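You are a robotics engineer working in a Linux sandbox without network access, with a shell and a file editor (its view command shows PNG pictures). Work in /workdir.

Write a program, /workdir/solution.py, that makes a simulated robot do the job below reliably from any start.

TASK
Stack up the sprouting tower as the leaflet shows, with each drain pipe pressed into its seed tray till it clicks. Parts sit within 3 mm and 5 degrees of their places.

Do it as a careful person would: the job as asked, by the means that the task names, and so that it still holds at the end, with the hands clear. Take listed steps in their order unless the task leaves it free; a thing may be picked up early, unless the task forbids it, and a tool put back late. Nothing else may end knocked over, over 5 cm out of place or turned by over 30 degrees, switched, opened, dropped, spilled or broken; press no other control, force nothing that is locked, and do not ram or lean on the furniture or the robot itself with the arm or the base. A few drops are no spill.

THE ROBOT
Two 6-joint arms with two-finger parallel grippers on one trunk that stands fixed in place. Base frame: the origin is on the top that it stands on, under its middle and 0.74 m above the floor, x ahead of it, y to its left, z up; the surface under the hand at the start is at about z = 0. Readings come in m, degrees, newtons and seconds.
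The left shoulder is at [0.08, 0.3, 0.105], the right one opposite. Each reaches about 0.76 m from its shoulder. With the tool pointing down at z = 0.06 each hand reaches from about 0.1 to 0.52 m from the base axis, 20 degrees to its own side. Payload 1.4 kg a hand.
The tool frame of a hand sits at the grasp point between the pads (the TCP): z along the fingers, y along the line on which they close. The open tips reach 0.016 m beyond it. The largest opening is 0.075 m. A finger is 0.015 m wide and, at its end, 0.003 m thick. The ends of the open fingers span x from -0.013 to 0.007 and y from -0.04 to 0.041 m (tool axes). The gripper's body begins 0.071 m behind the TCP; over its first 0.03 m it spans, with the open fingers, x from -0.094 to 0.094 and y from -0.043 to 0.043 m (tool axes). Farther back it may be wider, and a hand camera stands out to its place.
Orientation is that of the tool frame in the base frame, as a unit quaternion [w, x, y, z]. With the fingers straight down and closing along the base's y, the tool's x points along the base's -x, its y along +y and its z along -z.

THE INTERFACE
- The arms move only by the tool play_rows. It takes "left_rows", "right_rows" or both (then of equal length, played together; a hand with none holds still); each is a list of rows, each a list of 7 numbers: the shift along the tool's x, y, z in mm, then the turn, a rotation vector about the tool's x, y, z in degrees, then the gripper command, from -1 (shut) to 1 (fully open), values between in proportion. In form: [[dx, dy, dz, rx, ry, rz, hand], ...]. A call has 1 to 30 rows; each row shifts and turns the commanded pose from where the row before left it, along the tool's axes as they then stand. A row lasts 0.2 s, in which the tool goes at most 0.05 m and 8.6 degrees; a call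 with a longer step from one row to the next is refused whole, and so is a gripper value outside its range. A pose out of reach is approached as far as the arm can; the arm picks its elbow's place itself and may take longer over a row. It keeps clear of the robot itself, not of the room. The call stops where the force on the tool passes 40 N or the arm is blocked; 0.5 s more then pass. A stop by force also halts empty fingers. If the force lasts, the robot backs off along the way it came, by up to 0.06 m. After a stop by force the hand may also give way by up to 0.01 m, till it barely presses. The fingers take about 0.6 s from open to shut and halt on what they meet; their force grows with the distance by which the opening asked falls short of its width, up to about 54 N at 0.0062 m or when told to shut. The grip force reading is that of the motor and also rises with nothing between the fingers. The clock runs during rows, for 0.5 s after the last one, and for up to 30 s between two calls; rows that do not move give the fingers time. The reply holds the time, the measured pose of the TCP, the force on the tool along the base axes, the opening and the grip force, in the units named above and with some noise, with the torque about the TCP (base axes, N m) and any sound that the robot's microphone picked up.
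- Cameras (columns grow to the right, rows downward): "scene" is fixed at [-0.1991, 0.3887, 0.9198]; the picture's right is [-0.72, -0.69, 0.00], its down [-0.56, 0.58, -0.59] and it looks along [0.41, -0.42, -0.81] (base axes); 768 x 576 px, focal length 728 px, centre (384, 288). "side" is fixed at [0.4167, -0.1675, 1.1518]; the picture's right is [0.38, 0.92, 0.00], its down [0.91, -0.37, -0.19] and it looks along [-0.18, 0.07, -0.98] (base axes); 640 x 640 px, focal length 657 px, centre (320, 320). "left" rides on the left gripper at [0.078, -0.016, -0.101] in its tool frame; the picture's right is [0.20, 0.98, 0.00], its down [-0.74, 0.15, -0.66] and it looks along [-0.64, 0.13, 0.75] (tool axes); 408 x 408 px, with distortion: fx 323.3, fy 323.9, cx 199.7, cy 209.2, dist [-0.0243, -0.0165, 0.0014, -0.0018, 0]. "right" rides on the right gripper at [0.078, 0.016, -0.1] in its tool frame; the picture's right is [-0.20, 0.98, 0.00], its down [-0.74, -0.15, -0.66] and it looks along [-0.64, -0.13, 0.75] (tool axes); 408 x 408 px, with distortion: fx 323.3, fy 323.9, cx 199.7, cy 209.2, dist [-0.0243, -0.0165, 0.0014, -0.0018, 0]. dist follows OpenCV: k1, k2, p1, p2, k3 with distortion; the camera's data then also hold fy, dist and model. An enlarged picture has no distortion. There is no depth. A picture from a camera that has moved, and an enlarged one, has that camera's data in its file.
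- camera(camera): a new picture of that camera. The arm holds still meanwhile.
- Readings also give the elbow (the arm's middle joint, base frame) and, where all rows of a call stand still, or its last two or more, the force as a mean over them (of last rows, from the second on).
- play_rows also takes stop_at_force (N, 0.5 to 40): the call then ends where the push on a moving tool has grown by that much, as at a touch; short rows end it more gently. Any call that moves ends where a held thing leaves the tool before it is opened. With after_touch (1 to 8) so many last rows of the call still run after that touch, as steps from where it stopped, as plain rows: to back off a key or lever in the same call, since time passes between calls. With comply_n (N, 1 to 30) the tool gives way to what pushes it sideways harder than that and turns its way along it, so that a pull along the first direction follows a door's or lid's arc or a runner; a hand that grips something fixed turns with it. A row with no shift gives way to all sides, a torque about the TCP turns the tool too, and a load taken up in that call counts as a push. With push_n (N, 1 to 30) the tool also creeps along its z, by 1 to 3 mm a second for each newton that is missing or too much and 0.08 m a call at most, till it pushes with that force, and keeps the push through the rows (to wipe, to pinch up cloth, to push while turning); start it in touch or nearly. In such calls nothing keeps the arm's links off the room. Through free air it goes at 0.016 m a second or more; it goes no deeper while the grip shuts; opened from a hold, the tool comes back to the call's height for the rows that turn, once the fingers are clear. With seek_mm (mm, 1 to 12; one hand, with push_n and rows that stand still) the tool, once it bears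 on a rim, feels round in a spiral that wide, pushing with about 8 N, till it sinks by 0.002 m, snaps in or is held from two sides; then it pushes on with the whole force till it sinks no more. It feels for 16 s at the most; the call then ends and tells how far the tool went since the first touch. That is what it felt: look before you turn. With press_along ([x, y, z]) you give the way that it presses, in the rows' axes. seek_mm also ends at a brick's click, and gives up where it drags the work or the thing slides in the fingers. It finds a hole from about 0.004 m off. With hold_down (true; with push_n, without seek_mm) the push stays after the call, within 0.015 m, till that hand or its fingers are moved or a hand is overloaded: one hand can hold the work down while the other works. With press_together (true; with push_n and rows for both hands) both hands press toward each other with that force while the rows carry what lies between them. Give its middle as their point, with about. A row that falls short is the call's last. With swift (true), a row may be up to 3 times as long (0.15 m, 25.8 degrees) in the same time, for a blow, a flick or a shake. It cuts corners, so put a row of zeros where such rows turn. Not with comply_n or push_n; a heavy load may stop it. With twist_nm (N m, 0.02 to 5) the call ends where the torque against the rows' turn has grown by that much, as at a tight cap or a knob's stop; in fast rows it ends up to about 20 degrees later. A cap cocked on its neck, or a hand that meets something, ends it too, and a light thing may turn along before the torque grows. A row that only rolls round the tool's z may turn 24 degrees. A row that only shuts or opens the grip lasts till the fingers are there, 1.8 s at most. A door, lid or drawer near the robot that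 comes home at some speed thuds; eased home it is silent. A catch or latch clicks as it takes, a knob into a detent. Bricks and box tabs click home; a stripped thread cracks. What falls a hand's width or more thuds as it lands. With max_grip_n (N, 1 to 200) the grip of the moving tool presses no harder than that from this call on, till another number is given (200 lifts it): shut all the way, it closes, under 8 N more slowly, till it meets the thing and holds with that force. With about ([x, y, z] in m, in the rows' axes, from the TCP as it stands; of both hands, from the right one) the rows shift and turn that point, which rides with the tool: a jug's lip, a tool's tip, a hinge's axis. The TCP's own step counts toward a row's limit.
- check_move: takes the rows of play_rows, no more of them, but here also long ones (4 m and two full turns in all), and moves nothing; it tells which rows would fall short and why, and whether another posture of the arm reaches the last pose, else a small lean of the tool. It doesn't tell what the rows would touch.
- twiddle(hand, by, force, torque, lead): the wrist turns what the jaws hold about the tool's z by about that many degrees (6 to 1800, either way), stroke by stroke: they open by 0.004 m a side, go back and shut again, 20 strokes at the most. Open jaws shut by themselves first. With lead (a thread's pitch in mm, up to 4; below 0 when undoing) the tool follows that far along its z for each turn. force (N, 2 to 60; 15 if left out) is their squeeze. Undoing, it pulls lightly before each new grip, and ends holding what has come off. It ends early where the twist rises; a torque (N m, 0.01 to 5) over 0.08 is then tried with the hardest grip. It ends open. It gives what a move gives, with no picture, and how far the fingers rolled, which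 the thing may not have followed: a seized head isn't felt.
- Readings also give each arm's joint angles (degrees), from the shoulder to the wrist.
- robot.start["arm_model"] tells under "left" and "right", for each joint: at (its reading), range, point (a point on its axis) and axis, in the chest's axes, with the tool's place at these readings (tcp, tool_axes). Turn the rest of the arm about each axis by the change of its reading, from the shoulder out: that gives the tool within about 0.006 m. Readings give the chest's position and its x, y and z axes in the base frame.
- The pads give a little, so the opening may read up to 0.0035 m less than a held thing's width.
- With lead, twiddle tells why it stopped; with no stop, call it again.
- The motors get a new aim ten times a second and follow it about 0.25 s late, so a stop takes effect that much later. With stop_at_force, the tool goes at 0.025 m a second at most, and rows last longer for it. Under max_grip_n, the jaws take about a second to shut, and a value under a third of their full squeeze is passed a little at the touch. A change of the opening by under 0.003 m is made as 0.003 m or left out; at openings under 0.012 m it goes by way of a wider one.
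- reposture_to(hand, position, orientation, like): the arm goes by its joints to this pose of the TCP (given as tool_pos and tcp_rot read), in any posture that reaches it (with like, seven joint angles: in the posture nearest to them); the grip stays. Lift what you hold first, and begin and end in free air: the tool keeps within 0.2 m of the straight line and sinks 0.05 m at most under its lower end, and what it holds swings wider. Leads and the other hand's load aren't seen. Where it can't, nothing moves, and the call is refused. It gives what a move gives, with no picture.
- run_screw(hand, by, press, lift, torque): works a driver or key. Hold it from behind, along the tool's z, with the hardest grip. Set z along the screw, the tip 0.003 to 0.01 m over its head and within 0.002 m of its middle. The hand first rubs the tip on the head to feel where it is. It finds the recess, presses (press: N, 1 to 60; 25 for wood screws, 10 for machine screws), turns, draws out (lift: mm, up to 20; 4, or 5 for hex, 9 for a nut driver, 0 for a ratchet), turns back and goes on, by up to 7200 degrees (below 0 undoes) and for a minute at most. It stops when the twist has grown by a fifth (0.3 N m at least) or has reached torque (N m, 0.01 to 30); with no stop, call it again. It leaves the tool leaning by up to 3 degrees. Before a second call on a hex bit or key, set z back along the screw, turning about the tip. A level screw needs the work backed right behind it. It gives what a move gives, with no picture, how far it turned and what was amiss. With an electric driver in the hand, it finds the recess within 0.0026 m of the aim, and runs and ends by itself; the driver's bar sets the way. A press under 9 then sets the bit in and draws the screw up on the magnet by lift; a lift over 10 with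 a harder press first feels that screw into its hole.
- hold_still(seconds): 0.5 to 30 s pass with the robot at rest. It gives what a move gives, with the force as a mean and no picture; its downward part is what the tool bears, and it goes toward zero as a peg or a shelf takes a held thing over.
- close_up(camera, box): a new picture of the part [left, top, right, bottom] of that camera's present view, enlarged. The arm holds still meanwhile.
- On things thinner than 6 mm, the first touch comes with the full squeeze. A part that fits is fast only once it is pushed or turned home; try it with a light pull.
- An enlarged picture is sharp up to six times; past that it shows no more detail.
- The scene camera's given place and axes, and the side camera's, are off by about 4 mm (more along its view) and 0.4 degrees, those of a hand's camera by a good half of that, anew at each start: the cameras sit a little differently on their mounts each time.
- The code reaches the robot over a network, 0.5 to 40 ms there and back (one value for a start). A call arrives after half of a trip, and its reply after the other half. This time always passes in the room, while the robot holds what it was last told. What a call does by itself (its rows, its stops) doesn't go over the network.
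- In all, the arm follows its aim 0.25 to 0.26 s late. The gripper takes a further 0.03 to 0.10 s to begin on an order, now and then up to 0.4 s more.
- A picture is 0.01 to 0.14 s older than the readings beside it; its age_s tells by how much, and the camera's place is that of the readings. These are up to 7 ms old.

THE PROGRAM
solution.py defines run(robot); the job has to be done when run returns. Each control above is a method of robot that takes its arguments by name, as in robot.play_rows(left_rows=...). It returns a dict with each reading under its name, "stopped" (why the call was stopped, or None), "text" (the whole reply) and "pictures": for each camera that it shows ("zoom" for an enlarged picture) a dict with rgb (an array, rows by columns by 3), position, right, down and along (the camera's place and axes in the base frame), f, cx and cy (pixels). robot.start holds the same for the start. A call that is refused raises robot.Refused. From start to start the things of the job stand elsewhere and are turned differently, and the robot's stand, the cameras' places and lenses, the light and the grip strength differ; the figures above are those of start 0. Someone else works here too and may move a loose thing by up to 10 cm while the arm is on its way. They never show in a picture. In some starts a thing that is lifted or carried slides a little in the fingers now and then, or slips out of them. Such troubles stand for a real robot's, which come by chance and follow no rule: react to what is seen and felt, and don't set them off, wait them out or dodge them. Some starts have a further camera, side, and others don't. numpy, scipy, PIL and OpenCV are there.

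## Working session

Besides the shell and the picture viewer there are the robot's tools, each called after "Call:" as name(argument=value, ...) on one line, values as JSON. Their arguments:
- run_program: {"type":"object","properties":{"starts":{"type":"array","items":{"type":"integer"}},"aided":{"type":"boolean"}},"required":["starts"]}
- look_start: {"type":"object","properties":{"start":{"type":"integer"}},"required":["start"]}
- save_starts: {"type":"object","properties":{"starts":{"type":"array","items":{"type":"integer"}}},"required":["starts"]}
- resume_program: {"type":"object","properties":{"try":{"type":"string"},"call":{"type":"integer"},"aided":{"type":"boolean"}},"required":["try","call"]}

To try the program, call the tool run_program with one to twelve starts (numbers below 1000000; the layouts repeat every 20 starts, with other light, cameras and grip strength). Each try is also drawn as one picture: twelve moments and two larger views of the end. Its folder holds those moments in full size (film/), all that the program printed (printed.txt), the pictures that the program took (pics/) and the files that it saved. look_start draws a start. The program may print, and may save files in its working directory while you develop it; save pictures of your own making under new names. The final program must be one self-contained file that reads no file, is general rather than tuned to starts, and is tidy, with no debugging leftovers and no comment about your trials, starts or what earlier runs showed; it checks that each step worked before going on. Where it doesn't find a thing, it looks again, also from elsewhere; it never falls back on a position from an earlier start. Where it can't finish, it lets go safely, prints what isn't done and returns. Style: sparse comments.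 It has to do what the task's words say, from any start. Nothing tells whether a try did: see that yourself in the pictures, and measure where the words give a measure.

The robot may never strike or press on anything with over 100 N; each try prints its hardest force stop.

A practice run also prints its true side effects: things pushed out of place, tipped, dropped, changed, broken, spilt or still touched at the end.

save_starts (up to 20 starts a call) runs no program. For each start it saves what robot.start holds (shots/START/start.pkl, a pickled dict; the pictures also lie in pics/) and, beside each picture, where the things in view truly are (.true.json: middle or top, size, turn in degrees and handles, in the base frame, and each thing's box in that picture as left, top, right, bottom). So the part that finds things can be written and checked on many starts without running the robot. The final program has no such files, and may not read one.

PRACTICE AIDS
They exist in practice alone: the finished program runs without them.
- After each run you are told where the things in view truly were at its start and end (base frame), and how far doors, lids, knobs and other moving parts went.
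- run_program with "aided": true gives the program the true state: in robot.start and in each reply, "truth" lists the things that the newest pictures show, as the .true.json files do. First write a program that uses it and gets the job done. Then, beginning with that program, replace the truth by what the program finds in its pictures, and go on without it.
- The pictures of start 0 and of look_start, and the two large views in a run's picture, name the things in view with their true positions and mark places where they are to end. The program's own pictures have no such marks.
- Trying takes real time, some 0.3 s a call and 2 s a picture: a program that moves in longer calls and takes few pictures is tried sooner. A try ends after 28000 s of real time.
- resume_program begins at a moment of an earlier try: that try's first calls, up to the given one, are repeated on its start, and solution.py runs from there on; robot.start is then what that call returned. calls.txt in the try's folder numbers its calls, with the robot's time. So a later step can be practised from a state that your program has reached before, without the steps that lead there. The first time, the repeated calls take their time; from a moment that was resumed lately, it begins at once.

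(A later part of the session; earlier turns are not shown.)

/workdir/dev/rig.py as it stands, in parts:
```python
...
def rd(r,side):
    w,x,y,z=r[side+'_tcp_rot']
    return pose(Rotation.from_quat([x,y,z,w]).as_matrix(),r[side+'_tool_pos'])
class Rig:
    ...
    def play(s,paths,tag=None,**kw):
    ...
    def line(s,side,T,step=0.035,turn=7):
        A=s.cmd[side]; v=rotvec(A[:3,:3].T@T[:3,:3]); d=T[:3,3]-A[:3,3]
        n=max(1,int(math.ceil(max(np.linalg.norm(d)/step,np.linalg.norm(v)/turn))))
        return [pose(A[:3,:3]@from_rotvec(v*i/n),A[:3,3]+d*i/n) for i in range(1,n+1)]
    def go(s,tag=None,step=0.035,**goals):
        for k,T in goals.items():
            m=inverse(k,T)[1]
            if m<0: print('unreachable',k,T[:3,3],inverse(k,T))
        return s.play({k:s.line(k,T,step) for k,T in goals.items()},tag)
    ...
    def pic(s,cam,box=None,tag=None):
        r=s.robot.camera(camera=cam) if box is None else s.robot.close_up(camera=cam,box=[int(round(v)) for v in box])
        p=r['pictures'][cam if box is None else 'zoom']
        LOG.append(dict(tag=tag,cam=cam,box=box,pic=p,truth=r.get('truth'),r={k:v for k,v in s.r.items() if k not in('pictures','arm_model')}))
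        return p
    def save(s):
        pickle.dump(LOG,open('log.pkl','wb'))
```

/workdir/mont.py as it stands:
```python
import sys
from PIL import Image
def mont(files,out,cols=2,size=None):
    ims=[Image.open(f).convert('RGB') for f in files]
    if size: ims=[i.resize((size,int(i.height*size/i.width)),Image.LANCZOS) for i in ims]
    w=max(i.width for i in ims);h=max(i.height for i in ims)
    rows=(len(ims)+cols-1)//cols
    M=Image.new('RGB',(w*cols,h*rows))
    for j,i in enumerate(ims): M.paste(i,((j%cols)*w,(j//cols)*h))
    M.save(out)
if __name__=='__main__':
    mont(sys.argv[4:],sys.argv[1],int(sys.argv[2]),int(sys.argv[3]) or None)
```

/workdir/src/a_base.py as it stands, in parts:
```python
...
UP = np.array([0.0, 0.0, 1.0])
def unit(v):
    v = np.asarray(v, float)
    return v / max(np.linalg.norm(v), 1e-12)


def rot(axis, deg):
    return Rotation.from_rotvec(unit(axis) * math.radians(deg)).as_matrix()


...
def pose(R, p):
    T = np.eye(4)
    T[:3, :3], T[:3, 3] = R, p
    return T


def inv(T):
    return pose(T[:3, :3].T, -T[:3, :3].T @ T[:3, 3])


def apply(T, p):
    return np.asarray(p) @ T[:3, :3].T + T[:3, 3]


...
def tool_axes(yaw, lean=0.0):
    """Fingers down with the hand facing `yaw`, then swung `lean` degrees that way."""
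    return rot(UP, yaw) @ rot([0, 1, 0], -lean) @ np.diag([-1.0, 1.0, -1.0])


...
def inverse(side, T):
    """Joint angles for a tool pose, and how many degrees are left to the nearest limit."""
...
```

View /tmp/a.png

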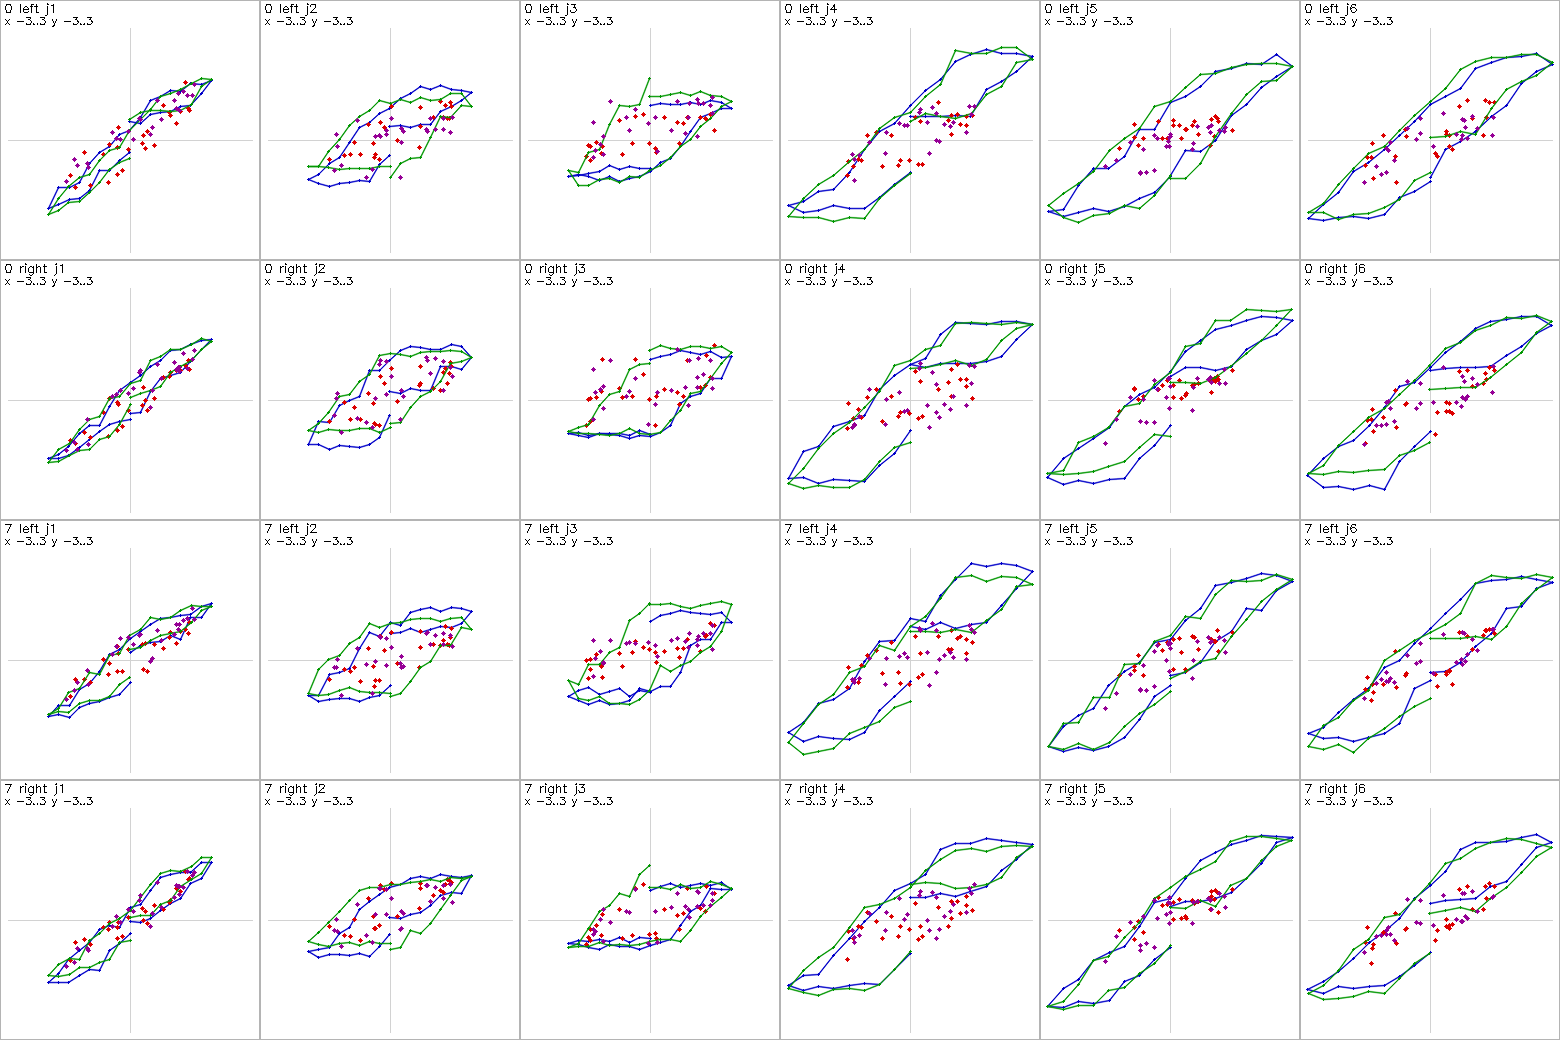

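```bash
cd /workdir; cat >> dev/rig.py <<'E'
def proj(p,X):
    d=np.asarray(X)-p['position']
    z=d@p['along']
    return np.stack([p['cx']+p['f']*(d@p['right'])/z,p['cy']+p['f']*(d@p['down'])/z],-1)
def campose(p): return pose(np.array([p['right'],p['down'],p['along']]).T,p['position'])
def zoom_at(g,cam,X,radius,tag=None):
    p=dict(g.robot.start['pictures'][cam])
    if cam in('left','right'):
        M=rd(g.r,cam)@inv(rd(g.robot.start,cam))@campose(p)
        p.update(position=M[:3,3],right=M[:3,0],down=M[:3,1],along=M[:3,2])
    u=proj(p,X); h=radius*p['f']/((np.asarray(X)-p['position'])@p['along'])
    H,W=p['rgb'].shape[:2]
    box=[max(0,u[0]-h),max(0,u[1]-h),min(W,u[0]+h),min(H,u[1]+h)]
    return g.pic(cam,box,tag)
def still(g,n=3): g.play({k:[g.cmd[k]]*n for k in g.cmd},'still')
E
cat > dev/p3.py <<'E'
def run(robot):
    g=Rig(robot)
    try:
        g.go(right=pose(tool_axes(0,40),[0.36,-0.3,0.25]),left=pose(tool_axes(20,40),[0.36,0.4,0.25]))
        P=np.array([0.46,-0.17,0.33])
        for roll,grip in ((0,1),(0,-1),(90,-1),(-90,1)):
            g.grip['right']=grip
            T=pose(tool_axes(18,84)@rot(UP,roll),P)
            g.go(right=T); still(g,5)
            zoom_at(g,'side',apply(T,[-0.01,0,-0.1]),0.17,'g%d'%roll)
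            zoom_at(g,'side',apply(T,[-0.01,0,-0.03]),0.07,'f%d'%roll)
            if roll in(0,90): g.pic('right',tag='self')
        g.grip['right']=1
        g.go(right=pose(tool_axes(0,40),[0.36,-0.3,0.25]))
        tr=robot.start['truth']
        def view(side,X,yaw,lean,h,radius,tag):
            T=pose(tool_axes(yaw,lean),[0,0,0]); C=inv(rd(robot.start,side))@campose(robot.start['pictures'][side])
            d=(T@C)[:3,:3]@unit([0,-0.25,1]); cam=np.asarray(X)-d*h
            T[:3,3]=cam-(T@C)[:3,3]
            print(tag,T[:3,3],inverse(side,T))
            if T[2,3]<0.075 or inverse(side,T)[1]<0: return
            g.go(**{side:T}); still(g,3)
            g.pic(side,tag=tag); zoom_at(g,side,X,radius,tag)
        g.go(left=pose(tool_axes(0,20),[0.33,0.28,0.16]))
        view('left',[0.356,0.153,0.015],-26,0,0.2,0.03,'pipe')
        view('left',[0.356,0.153,0.015],-75,0,0.19,0.03,'pipe')
        view('left',[0.27,0.087,0.017],-45,0,0.19,0.03,'socket')
        view('left',[0.214,0.073,0.022],-55,10,0.2,0.03,'bell')
        view('left',[0.387,0.043,0.04],-45,5,0.22,0.08,'tray')
        g.go(left=pose(tool_axes(0,20),[0.33,0.28,0.16]))
        view('right',[0.387,-0.303,0.017],0,0,0.2,0.075,'mesh')
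        view('right',[0.243,-0.303,0.024],0,10,0.22,0.075,'lid')
        view('right',[0.261,-0.133,0.03],40,10,0.24,0.08,'basin')
    finally: g.save()
E
cat src/a_base.py dev/rig.py dev/p3.py > solution.py
```

```text
(no output)
```

Call:
run_program(starts=[0], aided=true)

```text
start 0: the program ran to its end; ended at 51 s after 55 calls; force stops 0; side effects: none; picture: runs/005_start0/film.png
truly, at the start (base frame, m): sprouter basin middle [0.261, -0.133, 0.023], turned -29.0 degrees; seed tray middle [0.245, 0.259, 0.031], turned 52.0 degrees; seed mesh middle [0.387, -0.303, 0.017], turned -90.0 degrees; siphon bell middle [0.191, 0.123, 0.022], turned -147.0 degrees; seed tray middle [0.452, 0.25, 0.029], turned 93.0 degrees; seed mesh middle [0.382, -0.492, 0.017], turned -115.0 degrees; siphon bell middle [0.214, 0.073, 0.022], turned -138.0 degrees; seed tray middle [0.387, 0.043, 0.032], turned -90.0 degrees; seed mesh middle [0.172, -0.484, 0.016], turned -130.0 degrees; siphon bell middle [0.434, 0.133, 0.022], turned 91.0 degrees; sprouter lid middle [0.243, -0.303, 0.024], turned -90.0 degrees; drain pipe middle [0.21, 0.029, 0.015], turned -40.0 degrees; drain pipe middle [0.356, 0.153, 0.015], turned -44.0 degrees; drain pipe middle [0.306, 0.014, 0.015], turned -38.0 degrees; sprouting tower mesh board middle [0.315, -0.375, 0.004], turned -90.0 degrees; sprouting tower tray board middle [0.315, 0.115, 0.009], turned -90.0 degrees
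truly, at the end (base frame, m): sprouter basin middle [0.261, -0.133, 0.023], turned -29.0 degrees; seed tray middle [0.245, 0.259, 0.031], turned 52.0 degrees; seed mesh middle [0.387, -0.303, 0.017], turned -90.0 degrees; siphon bell middle [0.191, 0.123, 0.022], turned -147.0 degrees; seed tray middle [0.452, 0.25, 0.029], turned 93.0 degrees; seed mesh middle [0.382, -0.492, 0.017], turned -115.0 degrees; siphon bell middle [0.214, 0.073, 0.022], turned -138.0 degrees; seed tray middle [0.387, 0.043, 0.032], turned -90.0 degrees; seed mesh middle [0.172, -0.484, 0.016], turned -130.0 degrees; siphon bell middle [0.434, 0.133, 0.022], turned 91.0 degrees; sprouter lid middle [0.243, -0.303, 0.024], turned -90.0 degrees; drain pipe middle [0.21, 0.029, 0.015], turned -40.0 degrees; drain pipe middle [0.356, 0.153, 0.015], turned -44.0 degrees; drain pipe middle [0.306, 0.014, 0.015], turned -38.0 degrees; sprouting tower tray board middle [0.315, 0.115, 0.009], turned -90.0 degrees; sprouting tower mesh board middle [0.315, -0.375, 0.004], turned -90.0 degrees
pipe [0.345 0.156 0.094] (array([-26.669,  20.272,  87.726,  72.002,   0.   ,   0.669]), 15.99817578408613)
pipe [0.353 0.16  0.085] (array([-30.985,  18.759,  91.803,  69.438,   0.   , -44.015]), 18.562321037356583)
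socket [0.264 0.091 0.087] (array([-45.523,  14.495,  96.896,  68.609,   0.   ,   0.523]), 19.39140468109747)
bell [0.198 0.092 0.098] (array([-56.287,  -4.318, 114.096,  60.225,   0.223,   1.267]), 27.775486317660068)
tray [0.364 0.061 0.134] (array([-38.685,  32.674,  59.566,  82.79 ,  -0.549,  -6.291]), 5.209942319648121)
mesh [ 0.377 -0.3    0.095] (array([-0.03 , 19.704, 88.208, 72.088,  0.   ,  0.03 ]), 15.912029504267082)
lid [ 0.207 -0.298  0.115] (array([  0.569, -27.634, 126.755,  70.88 ,  -0.099,  -0.561]), 17.120056137349223)
basin [ 0.22  -0.159  0.137] (array([ 41.288, -12.267, 111.86 ,  70.409,  -0.224,  -1.269]), 17.591220983419163)
```

```bash
cd /workdir; cat > dev/t3.py <<'E'
exec(open('src/a_base.py').read());exec(open('dev/rig.py').read())
L=[e for e in pickle.load(open('runs/005_start0/log.pkl','rb')) if 'pic' in e]
print([(i,e['tag'],e['pic']['rgb'].shape[0],e['pic']['f']) for i,e in enumerate(L)])
ims=[]
for e in L:
    if e['tag'][0] not in 'gf' : continue
    p=e['pic'];im=p['rgb'][:,:,::-1].copy();T=rd(e['r'],'right')
    im=(255*(im/255.)**0.65).astype(np.uint8)
    st=0.02 if e['tag'][0]=='g' else 0.01
    ax=1 if e['tag'][1:]=='0' else 0
    for a in np.arange(-0.12,0.121,st):
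        A=np.zeros((2,3));A[:,ax]=a;A[:,2]=[-0.26,0.04]
        u=proj(p,apply(T,A)).astype(int);cv2.line(im,tuple(u[0]),tuple(u[1]),(0,255,255) if abs(a)>1e-6 else (0,0,255),1)
    for a in np.arange(-0.26,0.041,st):
        A=np.zeros((2,3));A[:,2]=a;A[:,ax]=[-0.12,0.12]
        u=proj(p,apply(T,A)).astype(int);cv2.line(im,tuple(u[0]),tuple(u[1]),(0,255,255) if abs(a)>1e-6 else (0,0,255),1)
    A=np.zeros(3);A[ax]=0.04;cv2.putText(im,'+'+'xy'[ax],tuple(proj(p,apply(T,A)).astype(int)),0,0.7,(255,0,0),2)
    ims.append(im)
cv2.imwrite('/tmp/a.png',np.vstack([np.hstack(ims[0:2]),np.hstack(ims[4:6])]))
cv2.imwrite('/tmp/b.png',np.vstack([np.hstack(ims[2:4]),np.hstack(ims[6:8])]))
H=[e['pic']['rgb'][:,:,::-1] for e in L if e['tag'][0] not in 'gf']
while len(H)%4: H.append(H[0]*0)
cv2.imwrite('/tmp/c.png',np.vstack([np.hstack(H[i:i+4]) for i in range(0,len(H),4)]))
E
python3 dev/t3.py
```

```text
[(0, 'g0', 640, 1490.1), (1, 'f0', 640, 3622.4), (2, 'self', 408, 323.3), (3, 'g0', 640, 1490.1), (4, 'f0', 640, 3622.4), (5, 'self', 408, 323.3), (6, 'g90', 640, 1506.1), (7, 'f90', 640, 3653.9), (8, 'self', 408, 323.3), (9, 'g-90', 640, 1511.5), (10, 'f-90', 640, 3653.9), (11, 'pipe', 408, 323.3), (12, 'pipe', 408, 1308.5), (13, 'pipe', 408, 323.3), (14, 'pipe', 408, 1248.1), (15, 'socket', 408, 323.3), (16, 'socket', 408, 1224.2), (17, 'bell', 408, 323.3), (18, 'bell', 408, 1309.6), (19, 'tray', 408, 323.3), (20, 'tray', 408, 545.6), (21, 'mesh', 408, 323.3), (22, 'mesh', 408, 526.7), (23, 'lid', 408, 323.3), (24, 'lid', 408, 561.5), (25, 'basin', 408, 323.3), (26, 'basin', 408, 590.3)]
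```

View /tmp/a.png

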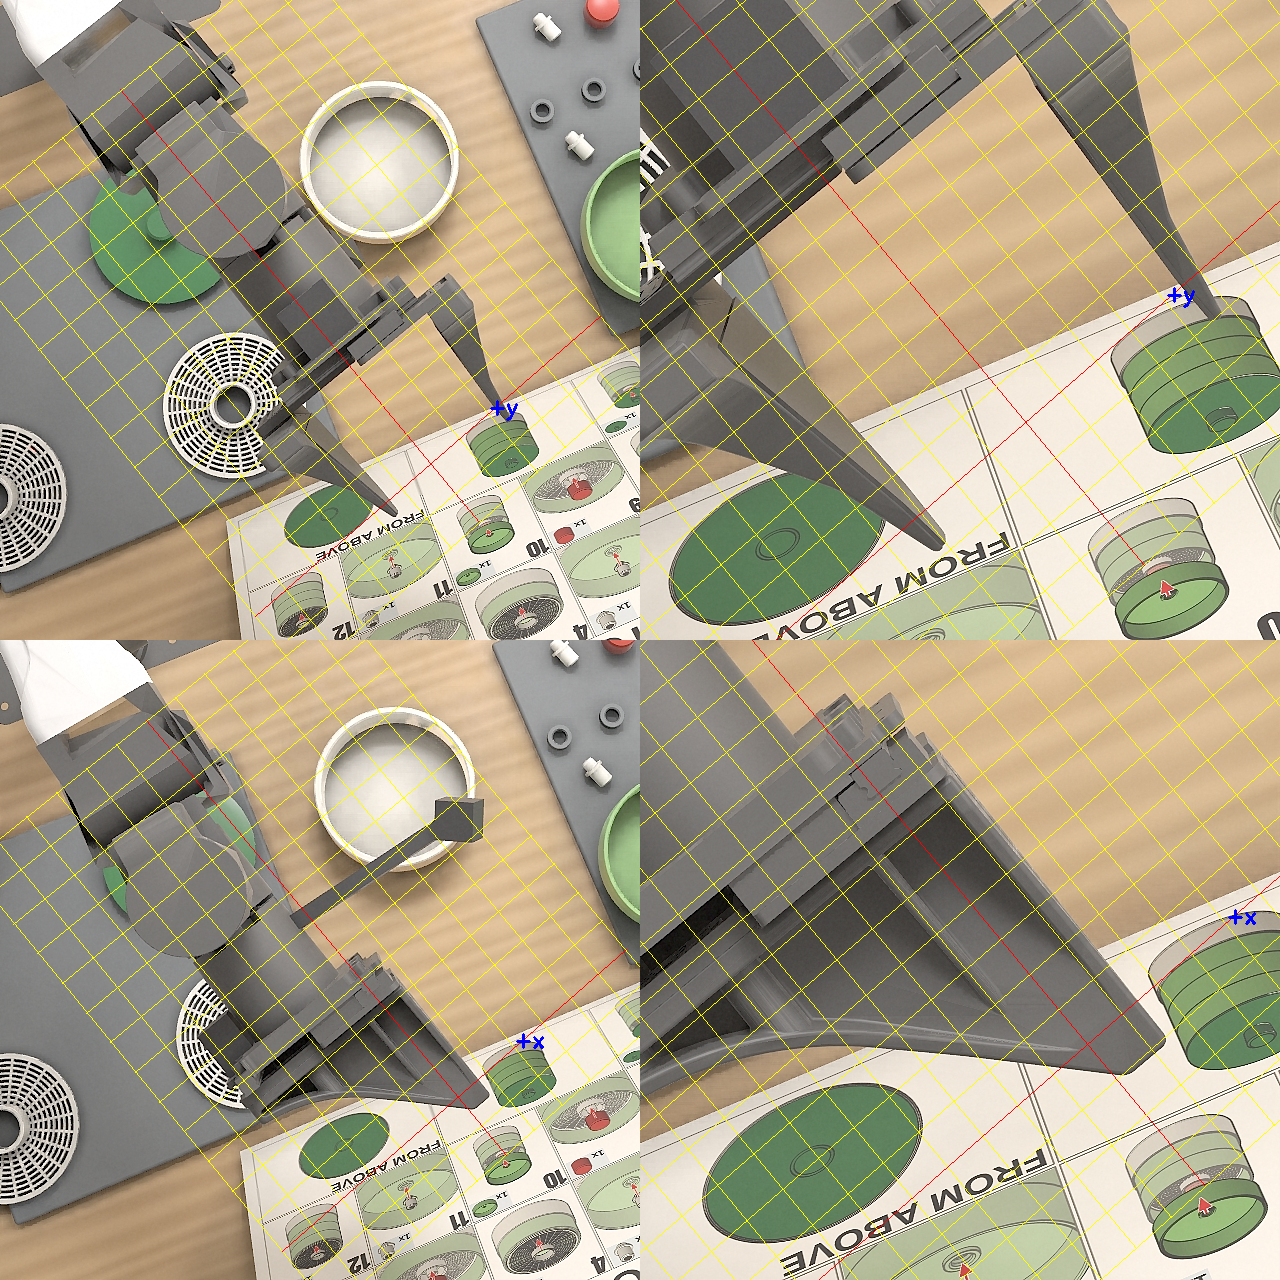

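View /tmp/c.png

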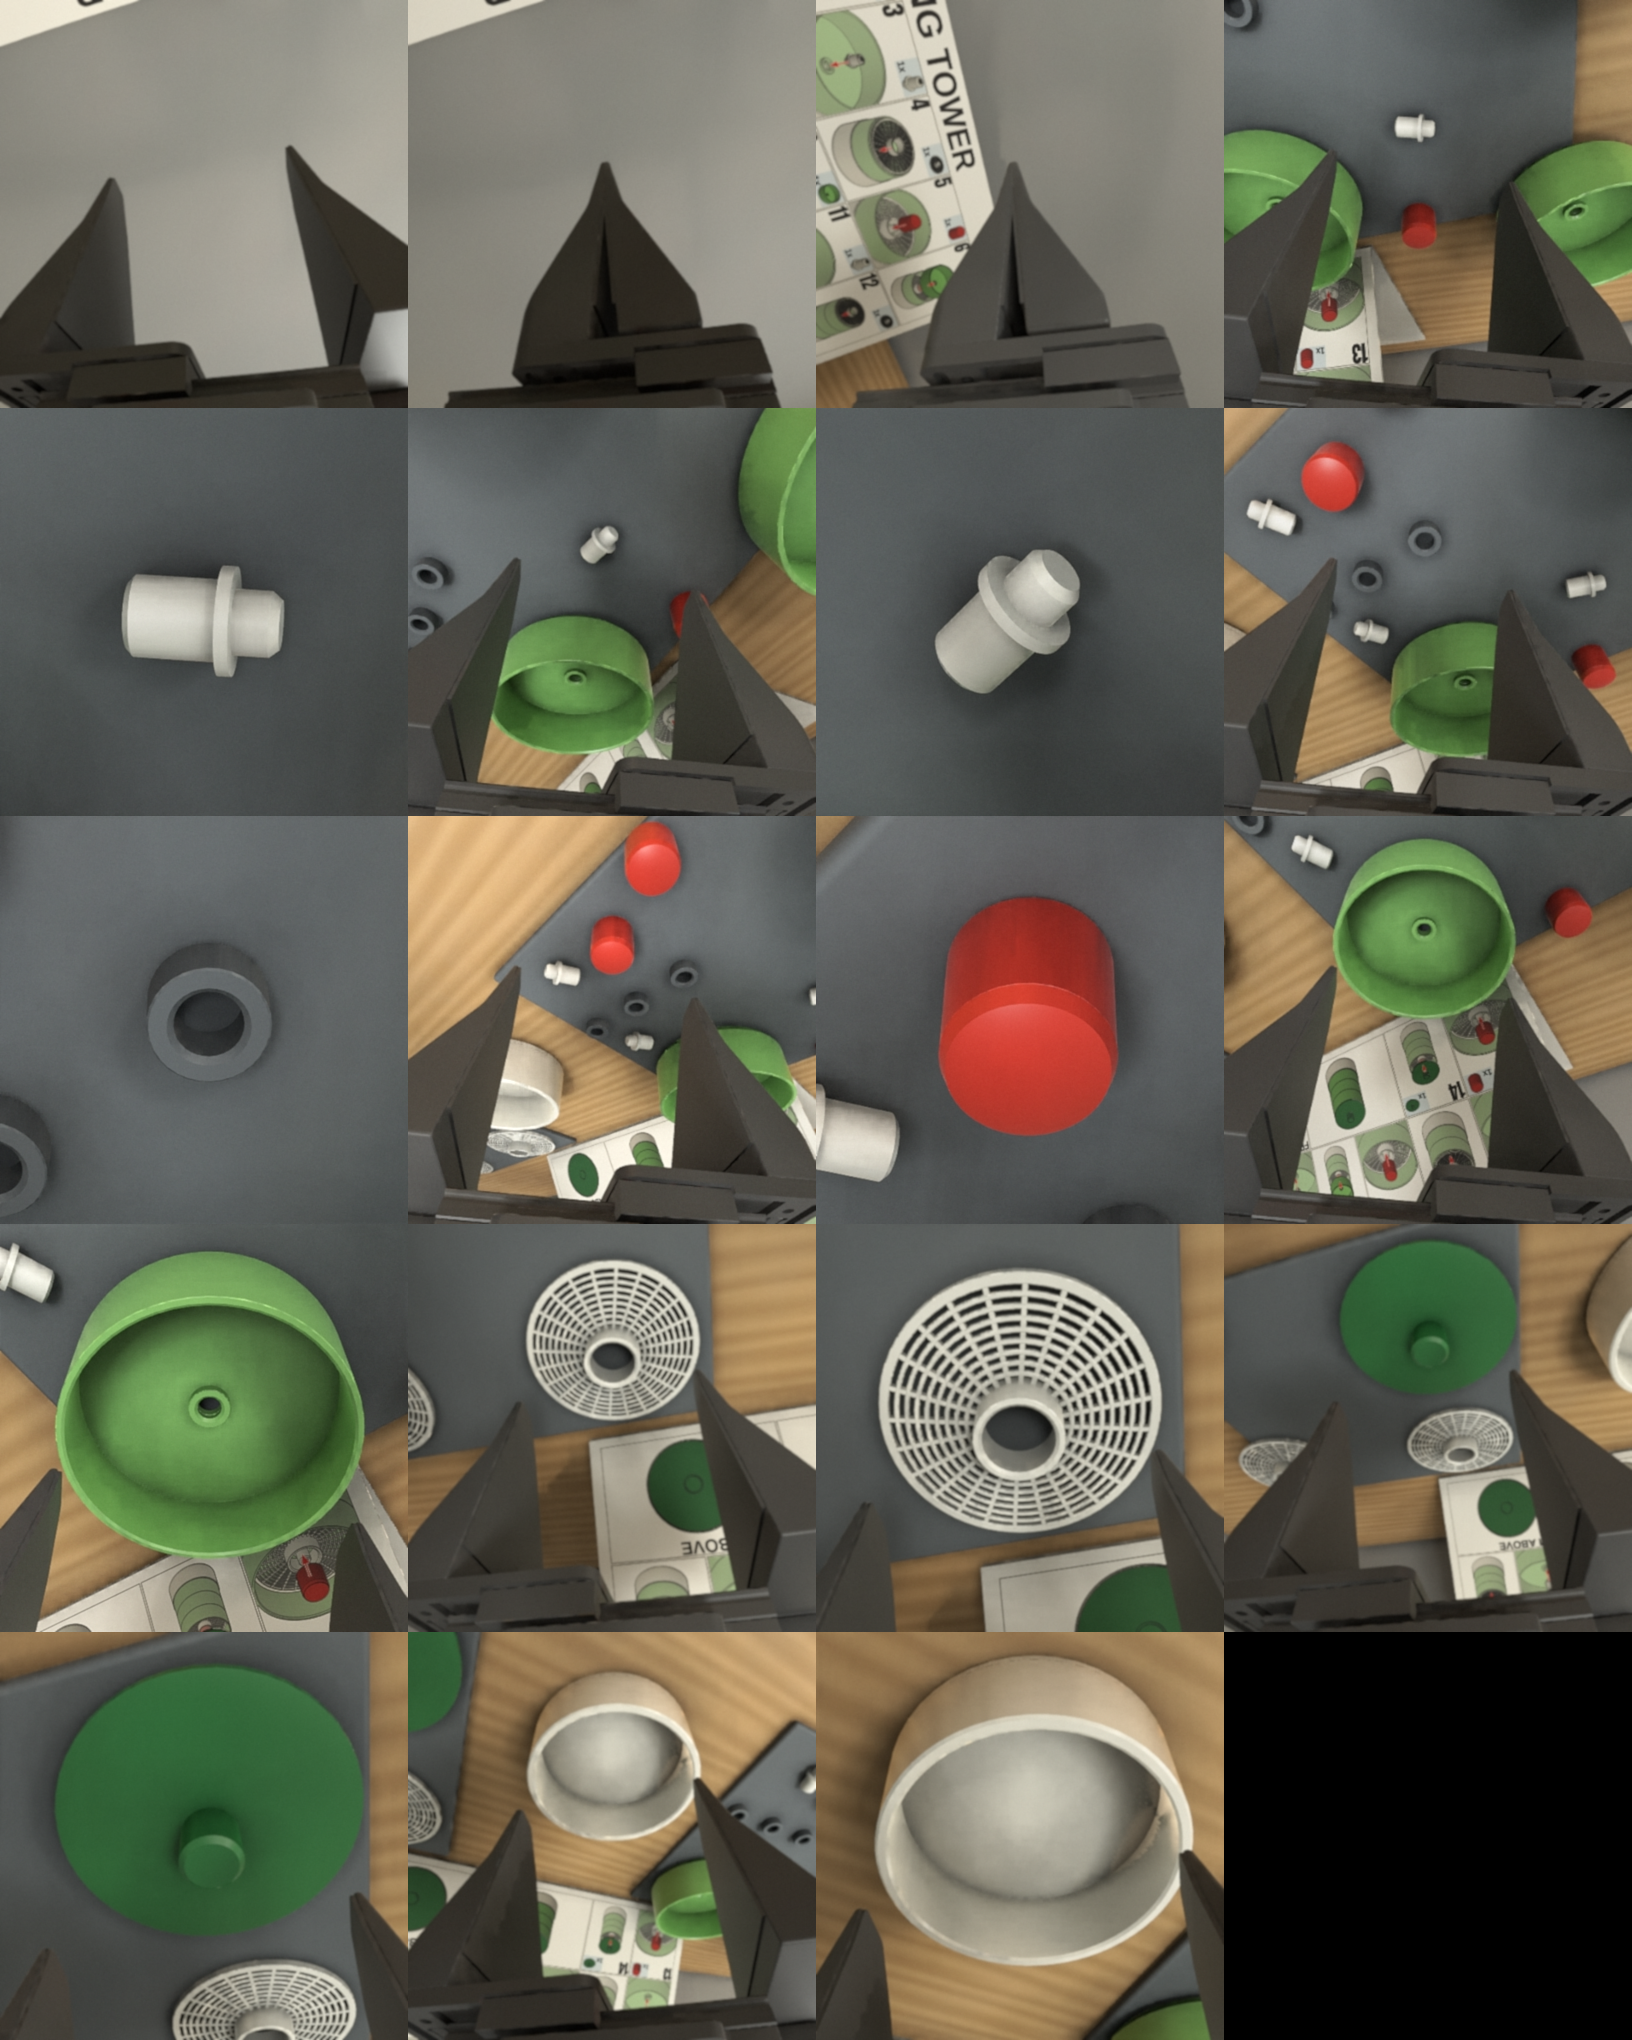

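```bash
cd /workdir; cat > dev/t4.py <<'E'
exec(open('src/a_base.py').read());exec(open('dev/rig.py').read())
L=[e for e in pickle.load(open('runs/005_start0/log.pkl','rb')) if 'pic' in e]
def rect(e,ax,ar,zr,s,off=0):
    p=e['pic'];im=(255*(p['rgb'][:,:,::-1]/255.)**0.65).astype(np.uint8);T=rd(e['r'],'right')
    a,z=np.meshgrid(np.arange(ar[0],ar[1],s),np.arange(zr[0],zr[1],s))
    X=np.zeros(a.shape+(3,));X[...,ax]=a;X[...,2]=z;X[...,1-ax]=off
    u=proj(p,apply(T,X*1e-3)).astype(np.float32)
    o=cv2.remap(im,u[...,0]-.5,u[...,1]-.5,cv2.INTER_CUBIC)
    st=20 if s>0.3 else 10
    for v in range(-300,300,st):
        x=int((v-ar[0])/s);y=int((v-zr[0])/s)
        o2=o.copy();cv2.line(o2,(x,0),(x,2000),(0,255,255));cv2.line(o2,(0,y),(2000,y),(0,255,255));o=cv2.addWeighted(o,0.7,o2,0.3,0)
        cv2.putText(o,str(v),(x+1,10),0,0.35,(255,0,0));cv2.putText(o,str(v),(0,y-1),0,0.35,(255,0,0))
    return o
a=np.hstack([rect(L[6],0,(-120,120),(-280,30),0.5),rect(L[0],1,(-120,120),(-280,30),0.5,-20),rect(L[9],0,(-120,120),(-280,30),0.5)])
b=np.hstack([rect(L[7],0,(-70,26),(-75,25),0.2),rect(L[4],1,(-48,48),(-75,25),0.2),rect(L[1],1,(-16,80),(-75,25),0.2)])
cv2.imwrite('/tmp/a.png',np.vstack([a,b]))
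E
python3 dev/t4.py
```

```text
(no output)
```

View /tmp/a.png

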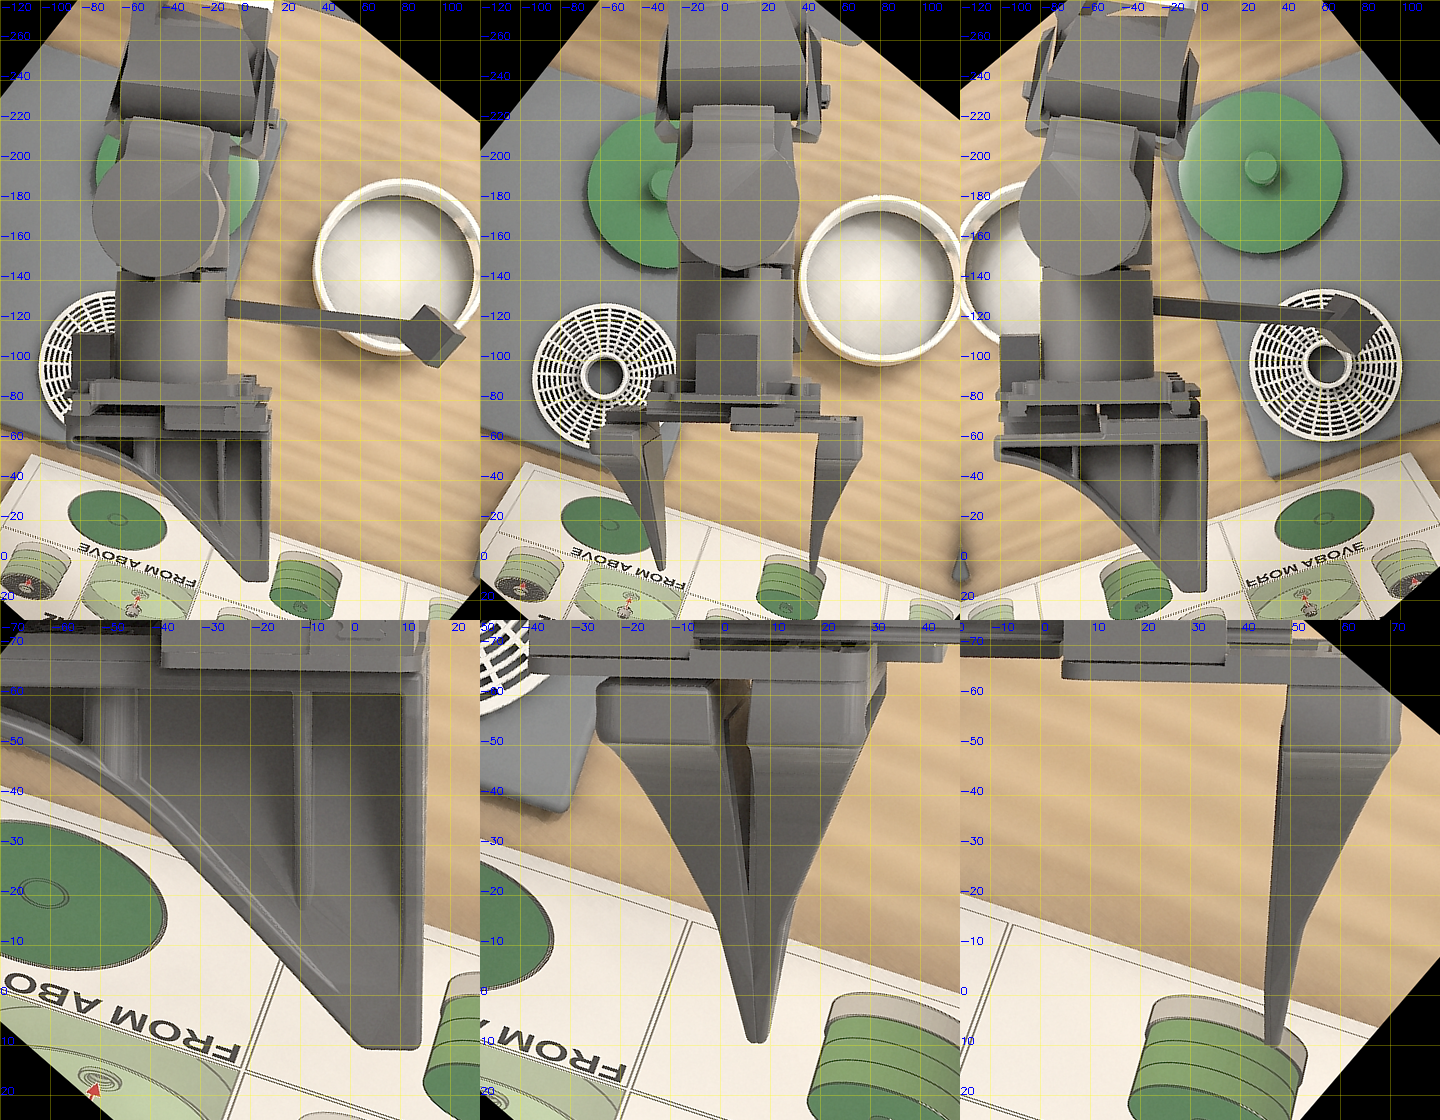

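```bash
cd /workdir; python3 mont.py /tmp/a.png 4 400 $(for i in 5 6 7 8 9 10 11 12 13 14 15 16 17 18 19; do echo shots/$i/pics/000_scene.png; done)
```

```text
(no output)
```

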